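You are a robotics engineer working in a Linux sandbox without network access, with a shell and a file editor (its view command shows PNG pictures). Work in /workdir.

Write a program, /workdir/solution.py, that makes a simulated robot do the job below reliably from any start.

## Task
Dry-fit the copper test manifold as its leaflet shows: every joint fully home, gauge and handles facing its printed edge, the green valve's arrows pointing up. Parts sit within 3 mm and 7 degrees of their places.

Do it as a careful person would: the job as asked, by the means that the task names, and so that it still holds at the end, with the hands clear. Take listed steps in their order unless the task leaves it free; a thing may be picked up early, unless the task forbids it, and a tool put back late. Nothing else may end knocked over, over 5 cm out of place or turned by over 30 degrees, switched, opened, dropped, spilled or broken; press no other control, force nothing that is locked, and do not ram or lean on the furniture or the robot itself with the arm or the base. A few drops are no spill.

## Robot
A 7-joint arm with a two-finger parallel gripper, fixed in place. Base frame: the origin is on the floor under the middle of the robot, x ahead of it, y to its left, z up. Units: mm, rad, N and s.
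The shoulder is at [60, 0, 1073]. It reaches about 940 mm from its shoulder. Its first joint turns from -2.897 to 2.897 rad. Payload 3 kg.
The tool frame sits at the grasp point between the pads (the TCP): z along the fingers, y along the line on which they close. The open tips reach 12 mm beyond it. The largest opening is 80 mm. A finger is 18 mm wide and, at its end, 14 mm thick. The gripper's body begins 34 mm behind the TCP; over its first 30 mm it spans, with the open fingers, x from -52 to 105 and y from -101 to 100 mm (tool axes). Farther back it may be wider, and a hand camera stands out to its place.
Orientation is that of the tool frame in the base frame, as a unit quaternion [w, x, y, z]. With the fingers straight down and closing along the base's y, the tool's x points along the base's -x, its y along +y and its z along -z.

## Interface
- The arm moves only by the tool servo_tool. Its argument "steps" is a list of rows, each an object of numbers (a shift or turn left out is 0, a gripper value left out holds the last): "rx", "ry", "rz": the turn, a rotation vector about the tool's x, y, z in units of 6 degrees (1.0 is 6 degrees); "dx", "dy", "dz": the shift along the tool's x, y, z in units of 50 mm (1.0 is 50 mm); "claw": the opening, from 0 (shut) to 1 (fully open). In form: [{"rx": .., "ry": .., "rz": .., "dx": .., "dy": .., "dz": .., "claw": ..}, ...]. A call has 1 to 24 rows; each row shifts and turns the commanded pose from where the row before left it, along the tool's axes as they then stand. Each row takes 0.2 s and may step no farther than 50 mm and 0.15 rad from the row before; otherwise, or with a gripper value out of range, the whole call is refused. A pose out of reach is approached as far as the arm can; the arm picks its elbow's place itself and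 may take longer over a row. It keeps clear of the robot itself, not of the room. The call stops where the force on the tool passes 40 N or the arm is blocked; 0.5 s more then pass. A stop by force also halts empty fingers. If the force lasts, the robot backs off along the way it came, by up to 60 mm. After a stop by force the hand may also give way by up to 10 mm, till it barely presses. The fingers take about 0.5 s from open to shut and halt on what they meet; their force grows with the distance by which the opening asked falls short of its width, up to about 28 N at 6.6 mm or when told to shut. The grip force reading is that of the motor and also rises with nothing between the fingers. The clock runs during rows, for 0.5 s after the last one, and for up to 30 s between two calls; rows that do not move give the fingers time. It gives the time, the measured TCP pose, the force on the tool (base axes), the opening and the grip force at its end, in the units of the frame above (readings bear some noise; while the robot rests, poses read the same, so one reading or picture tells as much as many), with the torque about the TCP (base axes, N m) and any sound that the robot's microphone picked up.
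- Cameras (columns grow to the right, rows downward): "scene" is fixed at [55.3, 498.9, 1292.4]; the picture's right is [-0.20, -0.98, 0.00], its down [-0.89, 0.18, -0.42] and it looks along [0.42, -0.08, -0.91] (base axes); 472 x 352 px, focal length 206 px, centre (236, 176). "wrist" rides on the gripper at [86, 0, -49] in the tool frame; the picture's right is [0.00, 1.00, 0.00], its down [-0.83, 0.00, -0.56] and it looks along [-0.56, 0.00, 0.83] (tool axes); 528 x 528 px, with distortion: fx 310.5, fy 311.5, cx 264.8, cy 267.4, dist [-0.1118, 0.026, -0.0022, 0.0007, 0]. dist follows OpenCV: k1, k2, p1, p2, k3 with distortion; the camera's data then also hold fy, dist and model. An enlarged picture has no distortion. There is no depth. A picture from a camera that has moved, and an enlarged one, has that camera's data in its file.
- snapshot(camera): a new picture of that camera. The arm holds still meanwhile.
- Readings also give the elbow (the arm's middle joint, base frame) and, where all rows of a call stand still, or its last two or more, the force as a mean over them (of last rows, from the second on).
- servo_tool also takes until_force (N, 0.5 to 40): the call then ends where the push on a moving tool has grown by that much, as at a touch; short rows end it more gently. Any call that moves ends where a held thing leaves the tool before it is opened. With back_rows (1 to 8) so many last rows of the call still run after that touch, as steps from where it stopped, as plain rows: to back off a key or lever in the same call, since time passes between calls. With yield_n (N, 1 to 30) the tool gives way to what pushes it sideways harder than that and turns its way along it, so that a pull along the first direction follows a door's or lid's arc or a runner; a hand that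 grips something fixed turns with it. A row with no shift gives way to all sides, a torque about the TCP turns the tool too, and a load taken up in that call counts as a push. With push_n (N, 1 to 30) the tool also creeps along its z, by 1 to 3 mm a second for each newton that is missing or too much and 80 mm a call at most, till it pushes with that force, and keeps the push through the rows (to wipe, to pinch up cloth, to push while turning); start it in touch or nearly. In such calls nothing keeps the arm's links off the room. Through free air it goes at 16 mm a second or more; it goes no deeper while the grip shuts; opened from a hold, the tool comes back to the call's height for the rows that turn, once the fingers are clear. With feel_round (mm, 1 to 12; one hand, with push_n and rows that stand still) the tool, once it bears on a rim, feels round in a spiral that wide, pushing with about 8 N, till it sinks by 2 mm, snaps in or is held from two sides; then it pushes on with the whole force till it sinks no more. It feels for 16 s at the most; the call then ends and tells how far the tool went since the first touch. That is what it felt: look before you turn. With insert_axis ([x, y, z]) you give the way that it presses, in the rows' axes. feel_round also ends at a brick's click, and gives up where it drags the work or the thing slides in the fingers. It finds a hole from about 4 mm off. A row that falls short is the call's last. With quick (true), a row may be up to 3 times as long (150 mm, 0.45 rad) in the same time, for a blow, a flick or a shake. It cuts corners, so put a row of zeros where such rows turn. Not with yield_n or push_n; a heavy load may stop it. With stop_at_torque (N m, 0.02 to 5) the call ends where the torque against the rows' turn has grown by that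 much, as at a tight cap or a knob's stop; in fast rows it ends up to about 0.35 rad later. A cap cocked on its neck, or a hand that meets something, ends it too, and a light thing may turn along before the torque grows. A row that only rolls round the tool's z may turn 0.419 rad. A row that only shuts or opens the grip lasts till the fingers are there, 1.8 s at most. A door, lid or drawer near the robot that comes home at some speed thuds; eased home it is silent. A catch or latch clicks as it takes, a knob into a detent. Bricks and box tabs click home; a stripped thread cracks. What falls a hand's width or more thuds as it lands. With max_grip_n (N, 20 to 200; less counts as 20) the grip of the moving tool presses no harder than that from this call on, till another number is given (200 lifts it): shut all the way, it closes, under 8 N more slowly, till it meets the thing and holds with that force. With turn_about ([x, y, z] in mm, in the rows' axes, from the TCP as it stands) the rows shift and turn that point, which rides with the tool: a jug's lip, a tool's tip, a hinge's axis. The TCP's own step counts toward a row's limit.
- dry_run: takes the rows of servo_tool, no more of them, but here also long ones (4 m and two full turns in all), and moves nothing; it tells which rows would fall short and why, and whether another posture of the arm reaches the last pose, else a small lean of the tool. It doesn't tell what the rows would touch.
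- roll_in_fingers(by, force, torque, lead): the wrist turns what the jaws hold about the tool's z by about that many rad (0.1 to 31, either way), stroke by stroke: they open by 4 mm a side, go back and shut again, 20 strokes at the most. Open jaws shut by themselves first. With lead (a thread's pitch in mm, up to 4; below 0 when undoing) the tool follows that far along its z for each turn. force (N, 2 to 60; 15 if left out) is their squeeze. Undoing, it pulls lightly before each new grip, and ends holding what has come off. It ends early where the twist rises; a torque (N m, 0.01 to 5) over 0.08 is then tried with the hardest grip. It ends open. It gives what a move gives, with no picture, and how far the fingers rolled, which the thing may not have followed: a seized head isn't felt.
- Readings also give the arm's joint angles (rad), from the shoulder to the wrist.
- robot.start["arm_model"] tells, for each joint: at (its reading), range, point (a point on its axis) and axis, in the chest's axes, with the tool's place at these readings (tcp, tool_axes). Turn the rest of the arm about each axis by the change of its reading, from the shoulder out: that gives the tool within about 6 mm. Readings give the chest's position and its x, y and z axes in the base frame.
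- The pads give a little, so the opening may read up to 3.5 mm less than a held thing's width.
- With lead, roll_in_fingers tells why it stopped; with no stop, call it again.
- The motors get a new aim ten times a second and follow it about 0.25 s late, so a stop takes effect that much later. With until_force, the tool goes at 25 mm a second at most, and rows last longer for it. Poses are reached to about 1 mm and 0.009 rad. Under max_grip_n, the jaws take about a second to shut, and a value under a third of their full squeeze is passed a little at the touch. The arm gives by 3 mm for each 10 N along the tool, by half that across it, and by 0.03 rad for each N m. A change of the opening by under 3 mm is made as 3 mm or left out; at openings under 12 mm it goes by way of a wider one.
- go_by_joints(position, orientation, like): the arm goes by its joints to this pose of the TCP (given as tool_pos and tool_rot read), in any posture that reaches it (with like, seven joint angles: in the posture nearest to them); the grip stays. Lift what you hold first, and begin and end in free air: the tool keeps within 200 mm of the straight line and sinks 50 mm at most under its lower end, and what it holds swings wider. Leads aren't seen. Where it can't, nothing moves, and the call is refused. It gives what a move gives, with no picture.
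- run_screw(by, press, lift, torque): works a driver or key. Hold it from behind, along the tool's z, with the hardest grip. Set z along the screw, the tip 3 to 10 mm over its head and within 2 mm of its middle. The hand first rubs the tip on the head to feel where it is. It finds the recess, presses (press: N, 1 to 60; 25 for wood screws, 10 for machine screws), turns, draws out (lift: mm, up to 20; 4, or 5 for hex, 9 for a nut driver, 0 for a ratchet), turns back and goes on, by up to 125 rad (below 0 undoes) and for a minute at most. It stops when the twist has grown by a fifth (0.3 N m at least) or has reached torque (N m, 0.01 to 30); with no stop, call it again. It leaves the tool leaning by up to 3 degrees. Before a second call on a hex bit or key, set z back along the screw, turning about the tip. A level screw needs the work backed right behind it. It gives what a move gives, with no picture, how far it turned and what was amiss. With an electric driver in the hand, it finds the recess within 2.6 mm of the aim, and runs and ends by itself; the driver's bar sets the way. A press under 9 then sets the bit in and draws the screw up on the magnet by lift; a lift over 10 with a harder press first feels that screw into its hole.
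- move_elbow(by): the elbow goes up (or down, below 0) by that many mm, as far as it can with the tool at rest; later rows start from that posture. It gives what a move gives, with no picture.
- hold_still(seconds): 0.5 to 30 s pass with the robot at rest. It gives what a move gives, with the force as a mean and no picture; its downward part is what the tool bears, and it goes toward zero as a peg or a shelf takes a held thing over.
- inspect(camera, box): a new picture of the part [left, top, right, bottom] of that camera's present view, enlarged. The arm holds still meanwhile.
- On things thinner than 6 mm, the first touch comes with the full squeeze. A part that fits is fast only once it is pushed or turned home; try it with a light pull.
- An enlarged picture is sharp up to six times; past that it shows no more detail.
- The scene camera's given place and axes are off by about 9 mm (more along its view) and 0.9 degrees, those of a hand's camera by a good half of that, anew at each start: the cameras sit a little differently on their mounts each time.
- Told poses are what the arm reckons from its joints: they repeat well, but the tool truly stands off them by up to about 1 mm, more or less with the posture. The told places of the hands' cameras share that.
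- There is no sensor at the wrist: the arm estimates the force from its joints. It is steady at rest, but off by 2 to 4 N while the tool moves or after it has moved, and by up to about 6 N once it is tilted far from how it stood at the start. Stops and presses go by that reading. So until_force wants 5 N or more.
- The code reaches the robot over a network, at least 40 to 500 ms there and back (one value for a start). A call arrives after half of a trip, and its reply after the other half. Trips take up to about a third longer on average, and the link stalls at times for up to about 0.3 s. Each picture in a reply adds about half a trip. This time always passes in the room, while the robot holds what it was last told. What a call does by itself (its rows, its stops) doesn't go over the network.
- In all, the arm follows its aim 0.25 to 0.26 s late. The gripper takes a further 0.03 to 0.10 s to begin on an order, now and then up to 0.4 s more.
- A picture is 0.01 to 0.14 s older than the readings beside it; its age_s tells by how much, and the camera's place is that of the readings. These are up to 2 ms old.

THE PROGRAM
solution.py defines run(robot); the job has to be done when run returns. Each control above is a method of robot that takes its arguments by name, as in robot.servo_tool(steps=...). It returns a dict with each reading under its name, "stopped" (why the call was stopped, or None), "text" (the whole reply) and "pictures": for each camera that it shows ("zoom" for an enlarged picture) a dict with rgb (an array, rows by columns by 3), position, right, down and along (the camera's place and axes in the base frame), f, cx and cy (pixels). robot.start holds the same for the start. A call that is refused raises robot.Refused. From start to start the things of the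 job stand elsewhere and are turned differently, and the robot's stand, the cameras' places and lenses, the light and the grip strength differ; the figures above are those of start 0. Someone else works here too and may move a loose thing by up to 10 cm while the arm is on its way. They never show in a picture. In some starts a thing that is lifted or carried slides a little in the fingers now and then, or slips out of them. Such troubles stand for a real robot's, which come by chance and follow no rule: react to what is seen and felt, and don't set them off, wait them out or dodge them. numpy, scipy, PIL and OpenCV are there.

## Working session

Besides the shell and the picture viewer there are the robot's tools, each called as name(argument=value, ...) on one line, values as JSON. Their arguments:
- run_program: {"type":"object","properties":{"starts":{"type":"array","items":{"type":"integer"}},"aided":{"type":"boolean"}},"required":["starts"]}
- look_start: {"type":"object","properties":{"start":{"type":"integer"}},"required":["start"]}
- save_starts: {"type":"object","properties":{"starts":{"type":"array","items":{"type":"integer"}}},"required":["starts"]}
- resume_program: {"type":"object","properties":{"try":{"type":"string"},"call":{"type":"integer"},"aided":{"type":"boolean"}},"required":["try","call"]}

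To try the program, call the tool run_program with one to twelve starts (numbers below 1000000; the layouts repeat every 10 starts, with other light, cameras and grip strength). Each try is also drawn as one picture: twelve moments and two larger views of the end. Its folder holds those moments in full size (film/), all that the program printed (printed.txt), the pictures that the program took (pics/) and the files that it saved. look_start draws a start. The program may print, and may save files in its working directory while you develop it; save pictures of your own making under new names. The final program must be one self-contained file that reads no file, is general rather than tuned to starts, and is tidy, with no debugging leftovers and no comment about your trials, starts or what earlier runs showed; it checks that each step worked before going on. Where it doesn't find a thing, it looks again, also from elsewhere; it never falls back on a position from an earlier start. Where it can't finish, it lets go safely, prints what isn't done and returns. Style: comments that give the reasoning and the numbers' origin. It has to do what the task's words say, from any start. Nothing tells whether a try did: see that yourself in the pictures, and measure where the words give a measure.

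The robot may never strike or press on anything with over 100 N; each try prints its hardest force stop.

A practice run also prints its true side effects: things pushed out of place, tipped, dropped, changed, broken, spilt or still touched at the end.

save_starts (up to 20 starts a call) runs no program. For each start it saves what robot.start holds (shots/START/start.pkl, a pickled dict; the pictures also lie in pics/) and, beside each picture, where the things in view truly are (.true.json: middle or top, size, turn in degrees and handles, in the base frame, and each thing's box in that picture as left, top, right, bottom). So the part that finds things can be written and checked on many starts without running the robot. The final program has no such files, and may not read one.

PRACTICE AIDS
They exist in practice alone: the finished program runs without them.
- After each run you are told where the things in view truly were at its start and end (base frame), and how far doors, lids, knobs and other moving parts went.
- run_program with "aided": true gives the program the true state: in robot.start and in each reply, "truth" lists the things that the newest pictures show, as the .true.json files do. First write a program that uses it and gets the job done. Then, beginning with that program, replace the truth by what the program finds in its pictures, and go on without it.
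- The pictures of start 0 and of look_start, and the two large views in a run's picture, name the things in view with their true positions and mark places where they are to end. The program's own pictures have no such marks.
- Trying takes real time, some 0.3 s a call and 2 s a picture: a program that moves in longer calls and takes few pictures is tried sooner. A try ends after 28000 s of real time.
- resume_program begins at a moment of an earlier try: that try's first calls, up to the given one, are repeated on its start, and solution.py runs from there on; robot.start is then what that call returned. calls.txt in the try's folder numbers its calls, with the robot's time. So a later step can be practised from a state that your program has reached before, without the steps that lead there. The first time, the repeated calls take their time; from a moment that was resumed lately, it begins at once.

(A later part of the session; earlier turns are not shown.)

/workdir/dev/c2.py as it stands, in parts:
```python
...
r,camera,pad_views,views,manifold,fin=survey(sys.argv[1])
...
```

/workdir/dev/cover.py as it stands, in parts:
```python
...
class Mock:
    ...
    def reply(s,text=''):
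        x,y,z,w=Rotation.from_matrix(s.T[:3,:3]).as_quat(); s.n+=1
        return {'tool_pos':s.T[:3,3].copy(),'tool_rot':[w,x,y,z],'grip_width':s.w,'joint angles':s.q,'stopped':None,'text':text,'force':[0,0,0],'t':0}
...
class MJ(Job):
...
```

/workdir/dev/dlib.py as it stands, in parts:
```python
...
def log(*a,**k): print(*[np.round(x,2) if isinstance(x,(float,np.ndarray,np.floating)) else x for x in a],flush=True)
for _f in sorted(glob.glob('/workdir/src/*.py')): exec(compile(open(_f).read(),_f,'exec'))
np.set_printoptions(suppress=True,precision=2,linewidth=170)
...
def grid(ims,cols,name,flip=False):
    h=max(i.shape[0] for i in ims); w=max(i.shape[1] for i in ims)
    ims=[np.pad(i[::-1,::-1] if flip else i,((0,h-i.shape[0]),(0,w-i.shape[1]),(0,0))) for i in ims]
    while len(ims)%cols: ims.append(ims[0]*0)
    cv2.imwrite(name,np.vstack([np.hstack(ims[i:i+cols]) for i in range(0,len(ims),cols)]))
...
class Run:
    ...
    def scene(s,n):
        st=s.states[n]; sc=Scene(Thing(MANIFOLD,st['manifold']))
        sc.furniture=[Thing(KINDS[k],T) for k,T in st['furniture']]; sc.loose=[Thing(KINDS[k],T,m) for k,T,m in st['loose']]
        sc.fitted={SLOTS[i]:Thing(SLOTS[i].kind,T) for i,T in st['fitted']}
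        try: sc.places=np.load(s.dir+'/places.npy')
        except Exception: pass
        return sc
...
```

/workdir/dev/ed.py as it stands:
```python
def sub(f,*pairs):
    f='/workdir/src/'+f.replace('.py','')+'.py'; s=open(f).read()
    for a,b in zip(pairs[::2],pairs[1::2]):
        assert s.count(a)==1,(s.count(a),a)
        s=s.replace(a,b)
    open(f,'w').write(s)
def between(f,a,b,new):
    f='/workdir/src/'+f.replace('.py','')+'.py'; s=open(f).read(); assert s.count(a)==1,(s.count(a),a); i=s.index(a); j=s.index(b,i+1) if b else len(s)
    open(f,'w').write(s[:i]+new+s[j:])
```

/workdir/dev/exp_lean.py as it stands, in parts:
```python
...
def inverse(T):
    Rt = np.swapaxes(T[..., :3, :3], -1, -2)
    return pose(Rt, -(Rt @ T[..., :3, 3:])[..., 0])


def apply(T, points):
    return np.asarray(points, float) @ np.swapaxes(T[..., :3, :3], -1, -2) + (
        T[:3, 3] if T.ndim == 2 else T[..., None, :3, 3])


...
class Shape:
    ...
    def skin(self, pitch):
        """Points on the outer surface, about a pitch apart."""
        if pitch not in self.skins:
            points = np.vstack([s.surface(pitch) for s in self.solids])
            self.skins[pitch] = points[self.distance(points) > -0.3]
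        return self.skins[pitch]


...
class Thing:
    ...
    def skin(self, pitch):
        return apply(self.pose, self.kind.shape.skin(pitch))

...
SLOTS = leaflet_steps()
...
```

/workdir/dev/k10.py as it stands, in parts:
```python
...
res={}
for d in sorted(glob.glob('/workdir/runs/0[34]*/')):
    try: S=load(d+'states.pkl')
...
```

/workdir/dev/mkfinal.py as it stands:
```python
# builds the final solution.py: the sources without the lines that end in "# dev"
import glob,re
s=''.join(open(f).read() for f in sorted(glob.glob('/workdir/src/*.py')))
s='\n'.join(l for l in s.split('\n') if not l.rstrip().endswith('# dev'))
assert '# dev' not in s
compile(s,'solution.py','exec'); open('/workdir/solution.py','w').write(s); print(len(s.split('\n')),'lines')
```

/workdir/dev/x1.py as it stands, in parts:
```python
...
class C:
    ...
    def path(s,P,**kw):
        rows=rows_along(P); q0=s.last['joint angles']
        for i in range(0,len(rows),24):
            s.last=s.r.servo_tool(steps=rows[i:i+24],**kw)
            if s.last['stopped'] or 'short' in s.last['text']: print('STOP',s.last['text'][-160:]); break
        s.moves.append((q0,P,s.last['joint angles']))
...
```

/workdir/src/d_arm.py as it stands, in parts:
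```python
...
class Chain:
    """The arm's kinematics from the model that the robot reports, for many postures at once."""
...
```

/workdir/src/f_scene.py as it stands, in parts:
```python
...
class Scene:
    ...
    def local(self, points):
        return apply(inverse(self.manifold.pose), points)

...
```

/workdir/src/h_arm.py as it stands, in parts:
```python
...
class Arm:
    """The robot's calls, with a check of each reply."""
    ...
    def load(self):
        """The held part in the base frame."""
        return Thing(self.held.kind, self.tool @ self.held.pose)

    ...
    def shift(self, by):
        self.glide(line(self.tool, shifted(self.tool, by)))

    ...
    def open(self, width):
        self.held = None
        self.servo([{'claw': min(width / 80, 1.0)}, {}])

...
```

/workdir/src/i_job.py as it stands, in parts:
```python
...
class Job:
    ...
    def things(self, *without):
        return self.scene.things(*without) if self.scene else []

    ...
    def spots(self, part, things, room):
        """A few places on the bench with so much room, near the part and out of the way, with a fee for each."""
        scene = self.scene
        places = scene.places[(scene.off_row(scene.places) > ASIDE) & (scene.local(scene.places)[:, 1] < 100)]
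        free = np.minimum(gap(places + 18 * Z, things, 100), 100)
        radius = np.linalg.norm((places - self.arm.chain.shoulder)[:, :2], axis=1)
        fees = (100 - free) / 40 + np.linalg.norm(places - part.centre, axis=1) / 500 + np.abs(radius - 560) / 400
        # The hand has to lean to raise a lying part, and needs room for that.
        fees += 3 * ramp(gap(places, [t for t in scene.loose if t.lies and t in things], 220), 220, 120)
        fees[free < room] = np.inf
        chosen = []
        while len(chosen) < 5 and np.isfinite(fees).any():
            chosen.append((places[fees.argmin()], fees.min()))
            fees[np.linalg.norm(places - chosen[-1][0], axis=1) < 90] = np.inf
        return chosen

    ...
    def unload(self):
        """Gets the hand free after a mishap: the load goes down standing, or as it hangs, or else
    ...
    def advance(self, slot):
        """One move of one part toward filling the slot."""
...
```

View /workdir/view/a.png

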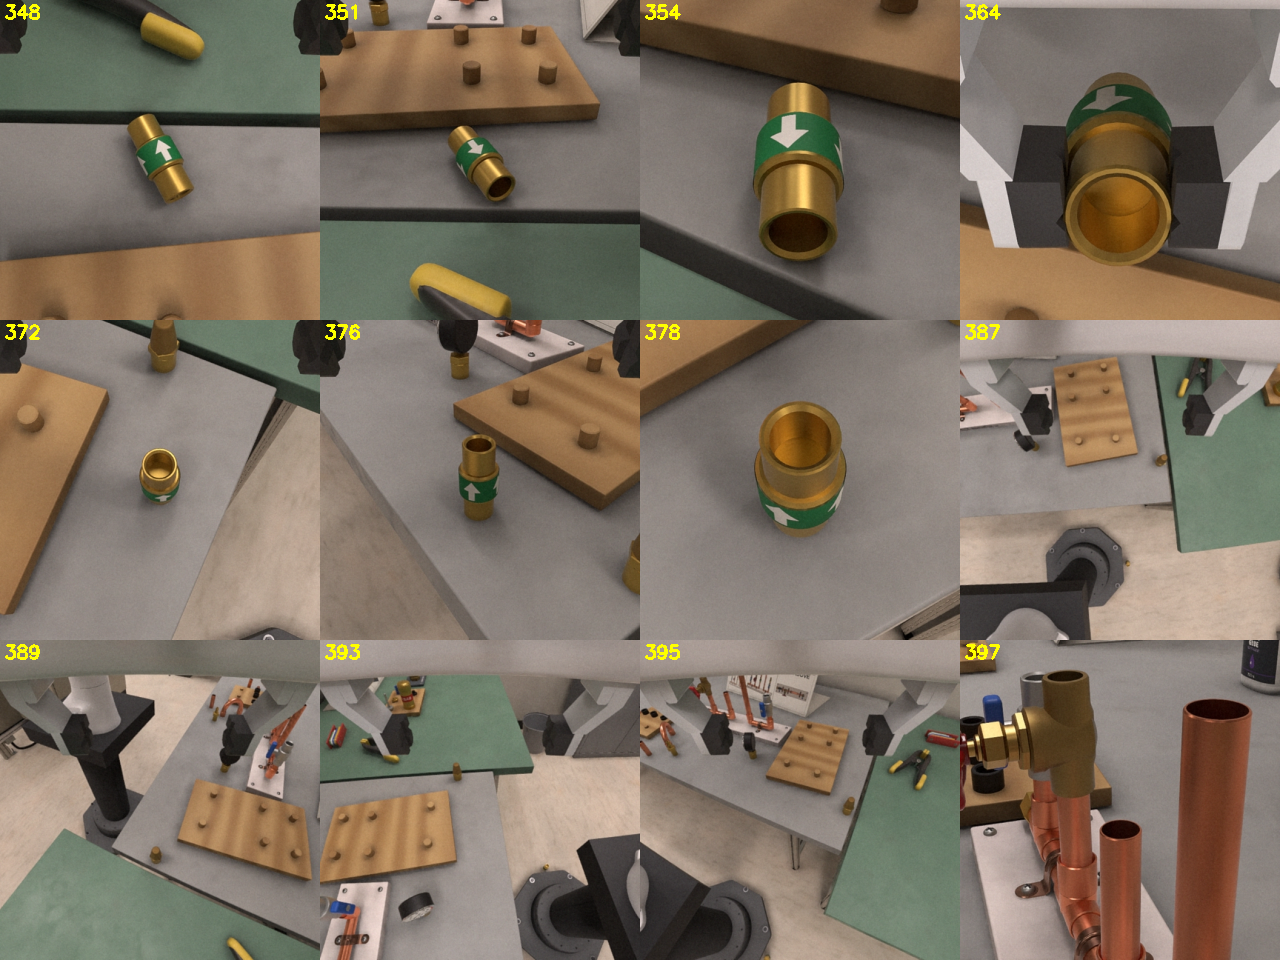

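```bash
cd /workdir; export OMP_NUM_THREADS=1 OPENBLAS_NUM_THREADS=1; sed -n '/^class Run/,$p' dev/dlib.py; cat > dev/m4.py <<'EOF'
from dlib import *
import re,os
rows=[]
for d in sorted(glob.glob('/workdir/runs/0*')):
    if not os.path.exists(d+'/log.txt') or not os.path.exists(d+'/states.pkl'): continue
    L=open(d+'/log.txt').read().split('\n')
    if not any('slipped out' in l for l in L): continue
    try: r=Run(d.split('/')[-1])
    except Exception as e: continue
    for i,l in enumerate(L):
        m=re.match(r'\[(\d+) .*MISHAP the (.*) slipped out',l)
        if not m: continue
        n=int(m[1]); kind=m[2]
        held=[k for k in sorted(r.states) if k<=n and r.states[k]['held']]
        if not held or held[-1]+1 not in r.states or 'manifold' not in r.states[held[-1]]: continue
        st=r.states[held[-1]+1]; M=inverse(st['manifold']); at=apply(M,st['tool'][:3,3]); at0=apply(M,r.states[held[-1]]['tool'][:3,3])
        before=[T for k,T,_ in st['loose'] if k==kind]
        found=None
        for k in range(n+1,min(n+150,max(r.states))):
            if k not in r.states: continue
            new=[T for kk,T,mer in r.states[k]['loose'] if kk==kind and all(np.linalg.norm((T-B)[:3,3])>60 for B in before)]
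            if new: found=apply(M,new[0][:3,3]); break
            if r.states[k]['held']: break
        rows.append((d.split('/')[-1],kind,at0.round(),at.round(),None if found is None else found.round(),None if found is None else round(np.linalg.norm((found-at)[:2]))))
for x in rows: print(*x)
EOF
cd dev; python m4.py
```

```text
class Run:
    def __init__(s,name):
        s.dir=glob.glob(f'/workdir/runs/{name}*')[0]; s.states={}; s.calls={}
        with open(s.dir+'/states.pkl','rb') as h:
            while True:
                try: n,m,a,st=pickle.load(h)
                except EOFError: break
                s.states[n]=st; s.calls[n]=(m,a)
        s.start=pickle.load(open(s.dir+'/start.pkl','rb'))
    def camera(s,n):
        st=s.states[n]; c=Camera(st['in_tool']); c.error=st['error']; c.cast=st['cast']; return c
    def view(s,n,cal=None):
        files=sorted((g for g in glob.glob(f'{s.dir}/pics/*.png') if '/000_' not in g),key=lambda g:int(g.split('/')[-1].split('_')[0]))
        f=files[[k for k in sorted(s.calls) if s.calls[k][0] in ('inspect','snapshot')].index(n)][:-4]
        return s.camera(cal or n).take(loadpic(f,None),s.states[n]['opening'])
    def load(s,n):
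        st=s.states[n]; return Thing(KINDS[st['held'][0]],st['tool']@st['held'][1])
    def scene(s,n):
        st=s.states[n]; sc=Scene(Thing(MANIFOLD,st['manifold']))
        sc.furniture=[Thing(KINDS[k],T) for k,T in st['furniture']]; sc.loose=[Thing(KINDS[k],T,m) for k,T,m in st['loose']]
        sc.fitted={SLOTS[i]:Thing(SLOTS[i].kind,T) for i,T in st['fitted']}
        try: sc.places=np.load(s.dir+'/places.npy')
        except Exception: pass
        return sc
def over(view,thing,im=None,s=1,col=(0,255,0),pitch=1.0):
    P,_=thing.kind.shape.edges(apply(inverse(thing.pose),view.eye),pitch)
    return draw(view,apply(thing.pose,P),im,s,col)
def tr(t): return ''
012_start28 short riser [-234.   88.  254.] [ 39.  56. 255.] [ 6. 79.  8.] 40
013_start26 medium riser [-301.   88.   84.] [-300.   88.  130.] [-252.  173.    8.] 97
014_start27 ball cock [183. -94.  83.] [183. -93.  85.] [ 153. -176.   14.] 88
014_start27 ball cock [ 419. -211.   83.] [ 419. -211.  248.] [ 420. -214.    0.] 3
015_start25 short riser [ -49. -122.   90.] [-18. -93.  98.] [ -29. -102.    0.] 15
015_start25 short riser [ -35. -193.  172.] [-10. -31. 219.] [-65. -81.   8.] 74
015_start54 check valve [  73. -134.  180.] [ 29. -44. 192.] [ -6. -73.  14.] 45
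015_start56 long riser [-355.   95.  204.] [ 74.  -3. 228.] [ 57.   7. 166.] 20
015_start56 gauge [390. -26. 120.] [391. -26. 229.] [389. -23.  18.] 3
016_start25 short riser [ -85. -156.   90.] [ -85. -155.   58.] [ -89. -161.    8.] 7
016_start25 gauge [303. 124. 113.] [297. 108. 196.] [307. 102.  10.] 12
017_start25 hose tail [ -91. -160.  390.] [ -90. -160.  117.] [ -82. -198.   10.] 39
017_start25 return bend [-452. -220.   55.] [-452. -220.  101.] [-471. -216.    0.] 19
017_start25 hose tail [-479.  -26.   15.] [-480.  -25.   61.] [-475.   15.   11.] 40
017_start25 silencer [ 171. -220.   94.] [ 159. -182.   95.] [ 166. -198.    0.] 18
021_start61 short riser [-104.  -16.  144.] [  50. -171.  142.] [  38. -170.    9.] 12
021_start61 short riser [-215. -144.  283.] [-129.  -82.  284.] [-143. -101.    9.] 24
021_start62 hose tail [  1.  27. 129.] [-487. -144.  130.] [-527. -142.   10.] 41
021_start62 medium riser [-304.   46.  186.] [-206.   39.  187.] [-185.  114.    8.] 78
021_start62 check valve [ 225. -178.   55.] [ 225. -178.  100.] [ 224. -177.   58.] 1
021_start62 silencer [277. -21.  41.] [277. -21.  88.] [261. -19.  31.] 16
021_start68 check valve [  51. -160.   81.] [  51. -160.   88.] [  54. -156.   58.] 5
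021_start68 short riser [-512. -170.   16.] [-512. -170.   62.] [-506. -137.    8.] 34
028_start73 short riser [-357.   57.   90.] [-317.   11.  263.] [-328.   23.   35.] 17
034_start101 wheel valve [ 175. -130.   26.] [ 175. -130.   72.] [ 174. -149.    0.] 18
034_start104 check valve [  73. -133.   53.] [  73. -133.   98.] [  71. -133.    0.] 2
034_start105 short riser [-460. -210.   44.] [-460. -210.   90.] [-458. -211.    0.] 2
035_start115 return bend [-119. -162.   56.] [-119. -162.  101.] [ -91. -133.   10.] 40
035_start115 return bend [ 176. -177.  118.] [ 116. -146.  118.] [188. -25.  26.] 141
035_start115 return bend [ 189. -127.   66.] [ 160. -108.   64.] [ 112. -122.   11.] 49
035_start117 medium riser [-315.   36.   83.] [-314.   36.  129.] [-314.   33.   17.] 2
037_start120 short riser [-190. -142.   89.] [-164.  -36.  121.] [-167. -108.    8.] 72
037_start120 return bend [-102. -209.   56.] [-102. -209.  102.] [-111. -205.    0.] 9
037_start126 short riser [-284.  -73.  161.] [104.   8. 160.] [ -0. 129.   8.] 159
037_start126 check valve [ 117. -226.   33.] [ 117. -227.   80.] [ 119. -227.   58.] 2
037_start126 short riser [-352.   21.  273.] [-70.  61. 273.] [59. -5. 26.] 145
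037_start126 long riser [ 76.  -2. 189.] [ 75.  -2. 235.] [97. 75. 10.] 80
037_start126 check valve [-129. -191.  235.] [-83. -98. 235.] [ -94. -113.   58.] 18
039_start126 hose tail [-297.  -72.  212.] [-260.  -53.  213.] [-289.  -80.   26.] 39
040_start131 short riser [-220. -146.  389.] [-78. -40. 388.] [-284.   80.    9.] 239
040_start133 silencer [ -29. -200.  126.] [ -30. -199.   85.] [ -54. -194.   15.] 25
041_start131 long riser [ 75.  -3. 198.] [ 75.  -3. 244.] [131. 155.   8.] 168
044_start141 short riser [-146.   69.   43.] [-146.   69.   89.] [-147.   67.   50.] 3
044_start141 medium riser [-313.   34.  133.] [-295.   11.  256.] [-300.   20.   17.] 11
044_start141 short riser [  41. -151.   43.] [  41. -151.   89.] [  45. -148.   50.] 5
048_start3312 check valve [ 224. -179.  265.] [123. -67. 264.] [133. -71.   0.] 11
048_start3312 check valve [133. -71.  57.] [132. -71. 103.] [131. -73.   0.] 2
```

```bash
cd /workdir; cat dev/cover.py; grep -n "places" src/*.py | grep -v "g_plan\|d_arm"
```

```text
# kinematic mock: random placements of one part, with the assembly built up to its slot
import sys; sys.path.insert(0,'/workdir/dev')
import dlib
from dlib import *
cv2.setNumThreads(1); import os; ALL=os.environ.get("ALL")
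dlib.log=lambda *a:None; dlib.trace=lambda *a:None; dlib.polish=lambda thing,*a,**k:Thing(thing.kind,thing.pose,1.0); Scene.shows=lambda *a,**k:(0,0)
class Mock:
    class Refused(Exception): pass
    def __init__(s,start): s.start=start; s.ch=Chain(start); s.q=np.array(start['joint angles']); s.T=s.ch.forward(s.q[None])[0][0]; s.w=80.; s.width=0; s.n=0
    def reply(s,text=''):
        x,y,z,w=Rotation.from_matrix(s.T[:3,:3]).as_quat(); s.n+=1
        return {'tool_pos':s.T[:3,3].copy(),'tool_rot':[w,x,y,z],'grip_width':s.w,'joint angles':s.q,'stopped':None,'text':text,'force':[0,0,0],'t':0}
    def servo_tool(s,steps,**k):
        for r in steps:
            if 'claw' in r: s.w=max(r['claw']*80,s.width*(r['claw']==0))
            T=s.T@pose(rot(np.radians(6)*np.array([r.get(a,0) for a in('rx','ry','rz')])),50*np.array([r.get(a,0) for a in('dx','dy','dz')]))
            q,left=s.ch.solve(s.q[None],T[None],8)
            if left[0]>3: return s.reply('out of reach')
            s.q,s.T=q[-1],T
        return s.reply()
    def go_by_joints(s,position,orientation,like):
        w,x,y,z=orientation; s.T=pose(Rotation.from_quat([x,y,z,w]).as_matrix(),position); s.q=np.array(like); return s.reply()
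class MJ(Job):
    def examine(s,part):
        s.tour(part.centre,2,(240,320),(38,52,70),70,part); return part,[]
    def measure(s,slot): return 0,0,[]
    def check_load(s,*a): pass
    def take_stock(s,*a): pass
    def draw_off(s,*a): pass
    def handle(s,mv,views,slot=None):
        s.story.append(('F' if slot else 'a')+mv.part.kind.name[:4]+f'{mv.cost:.1f}/{mv.width:.0f}/'+(f's{mv.skew}/' if mv.skew else '')+'-'.join(str(round(np.degrees(angle_between((T @ mv.grip)[:3, 2], -Z)))) for T in (mv.source, mv.goal)))
        s.rb.width=mv.width; Job.handle(s,mv,views,slot)
    def pick_up(s,mv,views): s.rb.width=mv.width; Job.pick_up(s,mv,views)
    def nudge(s,part,way):
        s.rb.width*=bool(s.arm.held); c=part.centre; Job.nudge(s,part,way); s.story.append('NS'[bool(s.arm.held)]+str((s.scene.local(part.centre)-s.scene.local(c)).round()[:2]))
    def insert(s,slot,nominal):
        s.carry(nominal,LIFT); s.arm.settle(nominal@inverse(s.arm.held.pose)); s.scene.fitted[slot]=Thing(slot.kind,nominal); s.withdraw()
    def put_down(s,goal):
        s.carry(goal,LIFT); s.arm.settle(goal@inverse(s.arm.held.pose)); s.scene.loose.append(s.arm.load); s.withdraw()
def rest_for(kind,mode,rng):
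    if mode=='stand': return kind.standing
    if mode=='upside': return rot(X*np.pi)
    if kind is WHEEL: return [rot(X*0.17)@rot(Y*np.pi/2),rot(X*np.pi/2)][int(rng.random()<0.2)]
    if kind is COCK: return [rot(X*-0.25)@rot(Y*np.pi/2),rot(X*np.pi/2)][int(rng.random()<0.2)]
    if kind is GAUGE: return rot(X*np.pi/2*rng.choice([-1,1]))
    if kind is TAIL: return rot(X*np.radians(84))
    if kind is SILENCER: return rot(X*np.radians(99))
    return rot(X*(np.pi/2+0.05*(kind is BEND)))
def setup(seed,kind,mode):
    rng=np.random.default_rng(seed); s=10+seed%10
    rb=Mock(pickle.load(open(f'/workdir/shots/{s}/start.pkl','rb'))); job=MJ(rb); job.rb=rb; arm=job.arm; arm.picture=lambda *a:None
    Mp,f,l,pl=pickle.load(open(f'/workdir/dev/scene{s}.pkl','rb')); sc=job.scene=Scene(Thing(MANIFOLD,Mp))
    x,y=np.meshgrid(np.arange(-600,421,10),np.arange(-215,260,10)); sc.places=apply(Mp,np.dstack([x,y,0*x]).reshape(-1,3))
    sc.furniture=[Thing(KINDS[n],T) for n,T in f]; job.planner.bench=sc.bench; arm.ceiling=sc.bench+340
    slots=[x for x in SLOTS if x.kind is kind]; slot=slots[rng.integers(len(slots))]
    R=rot(Z*rng.uniform(-np.pi,np.pi))@rest_for(kind,mode,rng)@rot(Z*0.13*kind.spins)
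    leaf=[t for t in sc.furniture if t.kind is LEAFLET][0]
    while True:
        p=apply(Mp,(rng.uniform(-260,260),rng.uniform(-130,130),0) if mode=='near' else (rng.uniform(-470,460),rng.uniform(-245,130),0)); T=pose(R,p-R@kind.shape.centre)
        T[2,3]+=sc.bench-apply(T,kind.shape.skin(3))[:,2].min(); part=Thing(kind,T)
        if gap(part.skin(3),sc.things()).min()>1.5 and apply(inverse(leaf.pose),p)[1]<0: break
    if mode=='near' and kind in (SHORT,MEDIUM,LONG,CHECK):   # it rolls, and swings along what it meets
        side=rng.choice([-1,1])
        for _ in range(int(rng.uniform(0,100))):
            d=side*unit(np.cross(Z,part.pose[:3,2])); C=pose(p=part.centre)
            for turn in (0,1,-1):
                q=Thing(kind,shifted(C@pose(rot(Z*turn*2.2/kind.height))@inverse(C)@part.pose,d))
                if gap(q.skin(3),sc.things()).min()>0.2: part=q; break
    sc.loose=[part]; arm.now=rb.reply(); arm.shift(Z*60)
    job.story=[sc.local(part.centre).round()[:2].astype(int).tolist(),round(np.degrees(heading((inverse(Mp)@part.pose)[:3,2])))%180]
    for x in SLOTS[:SLOTS.index(slot)]:
        if mode not in ("near","late") and len(sc.fitted)==0 and job.in_the_way(None) is part:
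            job.story.append('early'); job.set_aside(part)
        sc.fitted[x]=Thing(x.kind,Mp@x.pose); sc.sound.add(x)
    return job,slot
def trial(seed,kind,mode):
    try: job,slot=setup(seed,kind,mode)
    except Mishap as e: return False,['early !'+str(e)]
    sc=job.scene; fails=0
    for k in range(30):
        s=next(s for s in SLOTS if s not in sc.fitted)
        try:
            if job.arm.held: job.unload()
            else: job.advance(s)
        except (Mishap,Lost) as e:
            job.story.append('!'+str(e)[:22]); fails+=1+('cannot' in str(e))
            if fails>3: break
        if slot in sc.fitted: job.stand_clear(); return True,job.story
    return False,job.story
if __name__=='__main__':
    n0,n1=map(int,sys.argv[1:3])
    for spec in sys.argv[3:]:
        name,mode=spec.split(':'); kind=[k for k in PARTS if name in k.name][0]; t=time.time(); ok=0; moves=0
        for seed in range(n0,n1):
            good,story=trial(seed,kind,mode); ok+=good; m=sum(isinstance(x,str) and x[0] in 'Fa' for x in story); moves+=m
            if ALL or not good or m>2 or any(isinstance(x,str) and x[0] in '!N' for x in story): print('  ',seed,good,*story[:12],len(story),flush=True)
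        print(spec,ok,'of',n1-n0,'moves',moves,round(time.time()-t),'s',flush=True)
src/b_models.py:175:def pegs(*places):
src/b_models.py:176:    return [round_z(18, 34, 7, TAN, x, y, rims=[(1, 7)]) for x, y in places]
src/f_scene.py:179:        self.places = np.zeros((0, 3))      # points of the bench top, well inside its edges
src/f_scene.py:201:        return np.linalg.norm((self.places - point)[:, :2], axis=1).min(initial=np.inf)
src/f_scene.py:273:        self.places = points[regions == regions[(x == 0) & (y == 0)]]
src/i_job.py:169:        """A few places on the bench with so much room, near the part and out of the way, with a fee for each."""
src/i_job.py:171:        places = scene.places[(scene.off_row(scene.places) > ASIDE) & (scene.local(scene.places)[:, 1] < 100)]
src/i_job.py:172:        free = np.minimum(gap(places + 18 * Z, things, 100), 100)
src/i_job.py:173:        radius = np.linalg.norm((places - self.arm.chain.shoulder)[:, :2], axis=1)
src/i_job.py:174:        fees = (100 - free) / 40 + np.linalg.norm(places - part.centre, axis=1) / 500 + np.abs(radius - 560) / 400
src/i_job.py:176:        fees += 3 * ramp(gap(places, [t for t in scene.loose if t.lies and t in things], 220), 220, 120)
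src/i_job.py:180:            chosen.append((places[fees.argmin()], fees.min()))
src/i_job.py:181:            fees[np.linalg.norm(places - chosen[-1][0], axis=1) < 90] = np.inf
src/i_job.py:184:    def resting_places(self, part, things, rests, chance=0.0):
src/i_job.py:212:        ends = [(self.resting_places(part, things, [kind.standing]), 2)]
src/i_job.py:225:                if least() > 6.5 and (later := plan(part, things, end, self.resting_places(part, things, rests))):
src/i_job.py:232:            if move := plan(part, things, self.resting_places(part, things, rests, 2), here, 14):
src/i_job.py:454:            goals, fees, *_ = self.resting_places(arm.load, things, [rest])
```

```bash
cd /workdir; export OMP_NUM_THREADS=1 OPENBLAS_NUM_THREADS=1; cat > dev/m5.py <<'EOF'
from dlib import *
import os
runs={}
for d in sorted(glob.glob('/workdir/runs/0[34]*')):
    if os.path.exists(d+'/places.npy') and os.path.exists(d+'/states.pkl') and os.path.getsize(d+'/states.pkl')>1e6: runs[int(d[-1])]=d.split('/')[-1]
ims=[]; ins=[]
for lay,name in sorted(runs.items()):
    r=Run(name); n=min(k for k in r.states if r.states[k].get('fitted')); sc=r.scene(n)
    job=Job.__new__(Job); job.scene=sc; job.arm=Arm.__new__(Arm); job.arm.chain=Chain(r.start)
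    im=np.zeros((250,420,3),np.uint8); px=lambda P:(np.round((sc.local(P)[...,:2]*[1,-1]+[630,330])/3)).astype(int)
    for p in px(sc.places): cv2.rectangle(im,tuple(map(int,p-2)),tuple(map(int,p+1)),(70,70,70),-1)
    for t in sc.things():
        for p in px(t.skin(8)): cv2.circle(im,tuple(map(int,p)),0,(90,160,220) if t in sc.loose else (140,140,140),-1)
    L=sc.local(sc.places)[:,:2]; grid=np.zeros((130,80),bool); ij=np.round((L+[640,440])/10).astype(int); grid[ij[:,0],ij[:,1]]=1; depth=ndimage.distance_transform_edt(grid)*10+50
    for part in sc.loose:
        sp=job.spots(part,sc.things(part),40)
        for k,(p,f) in enumerate(sp[:1]):
            cv2.circle(im,tuple(map(int,px(p))),4,(0,255,0),1); i,j=np.round((sc.local(p)[:2]+[640,440])/10).astype(int); ins.append(depth[i,j])
    cv2.putText(im,name,(4,14),0,0.45,(0,255,255),1); ims.append(im)
print(np.percentile(ins,[0,10,25,50,75,100]))
while len(ims)%3: ims.append(ims[0]*0)
cv2.imwrite('/workdir/view/a.png',np.vstack([np.hstack(ims[i:i+3]) for i in range(0,len(ims),3)]))
EOF
cd dev; python m5.py
cat > e1.py <<'EOF'
from ed import *
sub('i_job','''        # The hand has to lean to raise a lying part, and needs room for that.
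''','''        # A part that slips or topples may roll a hand's length, so it should have bench all round it.
        around = cKDTree(scene.places).query_ball_point(places, 120, return_length=True)
        fees += 4 * (1 - around / around.max(initial=1))
        # The hand has to lean to raise a lying part, and needs room for that.
''')
EOF
python e1.py; python m5.py
```

```text
[ 60.  60.  70. 110. 130. 150.]
[ 90.   130.62 140.   140.   148.87 240.  ]
```

View /workdir/view/a.png

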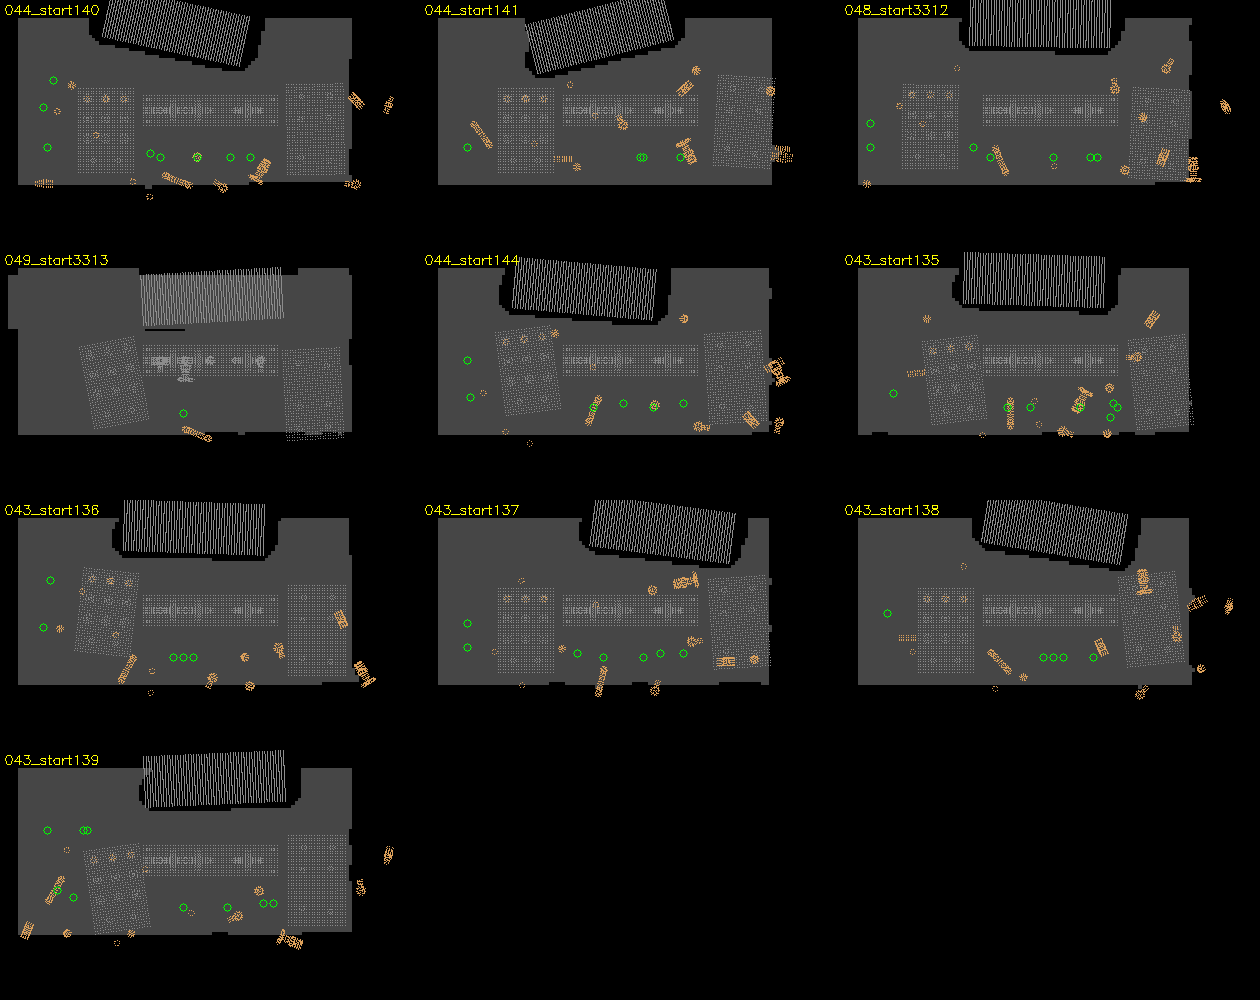

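```bash
cd /workdir; export OMP_NUM_THREADS=1 OPENBLAS_NUM_THREADS=1; cat > dev/m6.py <<'EOF'
# whole builds in the kinematic mock, from surveyed scenes
from cover import *
RUNS='044_start140 044_start141 044_start142 044_start143 044_start144 043_start135 043_start136 043_start137 043_start138 043_start139'.split()
for name in RUNS[int(sys.argv[1])::2]:
    t=time.time(); r=Run(name); n=min(k for k in r.states if r.states[k].get('loose') and r.states[k]['held'])
    n=max(k for k in r.states if k<n and len(r.states[k].get('loose',()))>=16 or k==min(r.states)); sc=r.scene(n)
    lens=pickle.load(open(f'/workdir/shots/{10+int(name[-1])}/start.pkl','rb'))
    rb=Mock(lens); job=MJ(rb); job.rb=rb; arm=job.arm; arm.picture=lambda *a:None; job.scene=sc; job.planner.bench=sc.bench; arm.ceiling=sc.bench+340
    arm.now=rb.reply(); arm.shift(Z*60); job.story=[]
    put=job.put_down
    def pd(goal): job.story[-1]+='@%d,%d'%tuple(sc.local(goal[:3,3])[:2]); put(goal)
    job.put_down=pd
    for k in range(60):
        s=next((s for s in SLOTS if s not in sc.fitted),None)
        if s is None: break
        try:
            if arm.held: job.unload()
            else: job.advance(s)
            sc.sound=set(sc.fitted)
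        except (Mishap,Lost) as e: job.story.append('!'+str(e)[:30])
    print(name,len(sc.fitted),'steps',k,[x for x in job.story if x[0]!='F'],'cost',round(sum(float(x[5:].split('/')[0]) for x in job.story if x[0]=='F'),1),round(time.time()-t),'s',flush=True)
EOF
cd dev; (timeout 560 python m6.py 0 > /tmp/m6a.txt 2>&1 &) ; timeout 560 python m6.py 1 > /tmp/m6b.txt 2>&1; sleep 20; cat /tmp/m6a.txt /tmp/m6b.txt
```

```text
044_start140 16 steps 21 ['asile3.3/21/19-11@-40,-165', 'achec0.7/21/11-11@-490,-109', 'achec3.3/21/78-11@-501,-136', 'achec0.7/26/0-0@-510,-89', 'achec3.4/21/11-79@-489,-109'] cost 10.0 123 s
044_start142 16 steps 18 ['aretu0.2/16/11-11@-139,-140', 'ahose0.6/22/10-11@120,-130'] cost 6.1 42 s
044_start144 16 steps 18 ['aretu0.2/16/0-0@-120,-130', 'awhee7.5/9/25-68@-19,-196'] cost 6.9 60 s
043_start136 16 steps 16 [] cost 6.8 44 s
044_start141 16 steps 20 ['ashor0.4/16/12-11@40,-140', 'ashor1.3/16/0-0@-32,-142', 'ashor4.4/16/22-68@-80,-130', 'agaug0.7/22/22-23@70,-140'] cost 12.2 81 s
044_start143 16 steps 19 ['aretu0.1/16/4-11@-59,-139', 'asile1.0/24/7-0@159,-129', 'ahose4.1/11/14-68@-469,-109'] cost 10.1 56 s
043_start135 16 steps 20 ['aretu0.4/16/11-11@-130,-139', 'asile1.1/24/12-11@190,-160', 'ashor1.3/16/0-0@-460,-76', 'ashor4.0/16/22-68@-470,-99'] cost 6.5 60 s
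043_start137 16 steps 18 ['achec0.3/21/1-0@90,-130', 'ashor3.1/16/34-34@-140,-140'] cost 7.0 46 s
043_start139 16 steps 19 ['asile1.3/24/23-23@-130,-140', 'agaug0.3/22/12-11@190,-130', 'achec0.7/21/11-11@20,-130'] cost 7.0 49 s
```

```bash
cd /workdir; export OMP_NUM_THREADS=1 OPENBLAS_NUM_THREADS=1; sleep 30; tail -1 /tmp/m6a.txt; sed "s#/workdir/src/#/workdir/dev/bak/src_056/#" dev/dlib.py > /tmp/dlib.py; sed "s#sys.path.insert(0,'/workdir/dev')#sys.path.insert(0,'/tmp')#" dev/cover.py > /tmp/cover.py; cp dev/m6.py /tmp/; cd /tmp; (timeout 500 python m6.py 0 > /tmp/m6c.txt 2>&1 &) ; timeout 500 python m6.py 1 > /tmp/m6d.txt 2>&1; sleep 80; cat /tmp/m6c.txt /tmp/m6d.txt
```

```text
043_start138 16 steps 19 ['achec3.6/21/22-68@50,-139', 'ashor1.3/16/0-0@-480,-76', 'ashor4.0/16/23-68@-499,-110'] cost 6.3 58 s
044_start140 16 steps 22 ['asile3.3/21/19-11@-517,-237', 'achec0.8/21/11-11@60,-140', 'achec4.0/21/68-23@86,-161', 'achec4.7/21/11-79', '!the arm fell short of a pose', 'achec0.7/26/0-0@33,-161', 'achec3.4/21/11-79@59,-150'] cost 8.4 195 s
044_start142 16 steps 18 ['aretu0.2/16/11-11@-150,-150', 'ahose0.7/22/10-11@120,-140'] cost 6.4 51 s
044_start144 16 steps 18 ['aretu0.2/16/0-0@-110,-150', 'awhee6.2/9/25-68@-37,-202'] cost 6.7 62 s
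043_start136 16 steps 16 [] cost 6.8 51 s
044_start141 16 steps 19 ['ashor0.4/16/12-11@39,-150', 'aball4.5/46/21-67@103,-228', 'agaug0.8/22/22-23@59,-150'] cost 18.4 98 s
044_start143 16 steps 19 ['aretu0.2/16/4-11@-30,-199', 'asile0.9/24/7-0@-129,-139', 'ahose4.1/11/14-68@-449,-219'] cost 9.5 68 s
043_start135 16 steps 20 ['aretu0.4/16/11-11@-119,-160', 'asile1.2/24/12-11@170,-220', 'ashor1.3/16/0-0@-477,-177', 'ashor4.6/16/23-68@-460,-169'] cost 7.0 61 s
043_start137 16 steps 18 ['achec0.3/21/1-0@90,-130', 'ashor2.7/16/34-34@-500,-190'] cost 7.3 50 s
043_start139 16 steps 18 ['asile1.2/24/23-23@-430,-220', 'agaug0.1/22/1-0@-550,-210'] cost 7.1 45 s
```

```bash
cd /workdir; export OMP_NUM_THREADS=1 OPENBLAS_NUM_THREADS=1; cat > dev/m7.py <<'EOF'
from dlib import *
import os
tot=Counter(); n=0
for d in sorted(glob.glob('/workdir/runs/0[34]*')):
    if not(os.path.exists(d+'/states.pkl') and os.path.getsize(d+'/states.pkl')>1e6) or d.split('/')[-1]<'037': continue
    r=Run(d.split('/')[-1]); n+=1; carries=[]; cur=None
    for k in sorted(r.states):
        st=r.states[k]
        if st['held']:
            if cur is None: cur=[st['held'][0],[],False]; carries.append(cur)
            p=apply(inverse(st['manifold']),st['tool'][:3,3]); cur[1].append((min(p[1]+278,p[0]+620),p[2])); cur[2]|=r.calls[k][0]=='go_by_joints'
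        else: cur=None
    for kind,P,sw in carries:
        P=np.array(P); tot['carries']+=1; tot['swing']+=sw; tot['high']+=P[:,1].max()>330
        tot['start<80']+=P[0,0]<80; tot['end<80']+=P[-1,0]<80
        if P[:,0].min()<min(P[0,0],P[-1,0],90)-15: tot['out']+=1; print(d[-12:],kind,sw,P[0].round(),P[P[:,0].argmin()].round(),P[-1].round())
        if P[0,0]<80: tot['start<80 & up>200']+=((P[:,0]<80)&(P[:,1]>200)).any()
print(n,tot)
EOF
cd dev; python m7.py
```

```text
037_start127 short riser True [22. 16.] [-43. 389.] [135.  52.]
043_start137 short riser False [90. 44.] [ 64. 255.] [277. 183.]
25 Counter({'carries': 525, 'start<80': np.int64(83), 'end<80': np.int64(36), 'start<80 & up>200': np.int64(35), 'high': np.int64(8), 'swing': 6, 'out': 2})
```

```bash
cd /workdir; python dev/mkfinal.py && python dev/lint.py; cp solution.py dev/bak/final_057.py; cp -r src dev/bak/src_057; diff dev/bak/final_056.py solution.py
```

```text
2785 lines
long lines []
unused def run
[]
2187a2188,2190
>         # A part that slips or topples may roll a hand's length, so it should have bench all round it.
>         around = cKDTree(scene.places).query_ball_point(places, 120, return_length=True)
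>         fees += 4 * (1 - around / around.max(initial=1))
```

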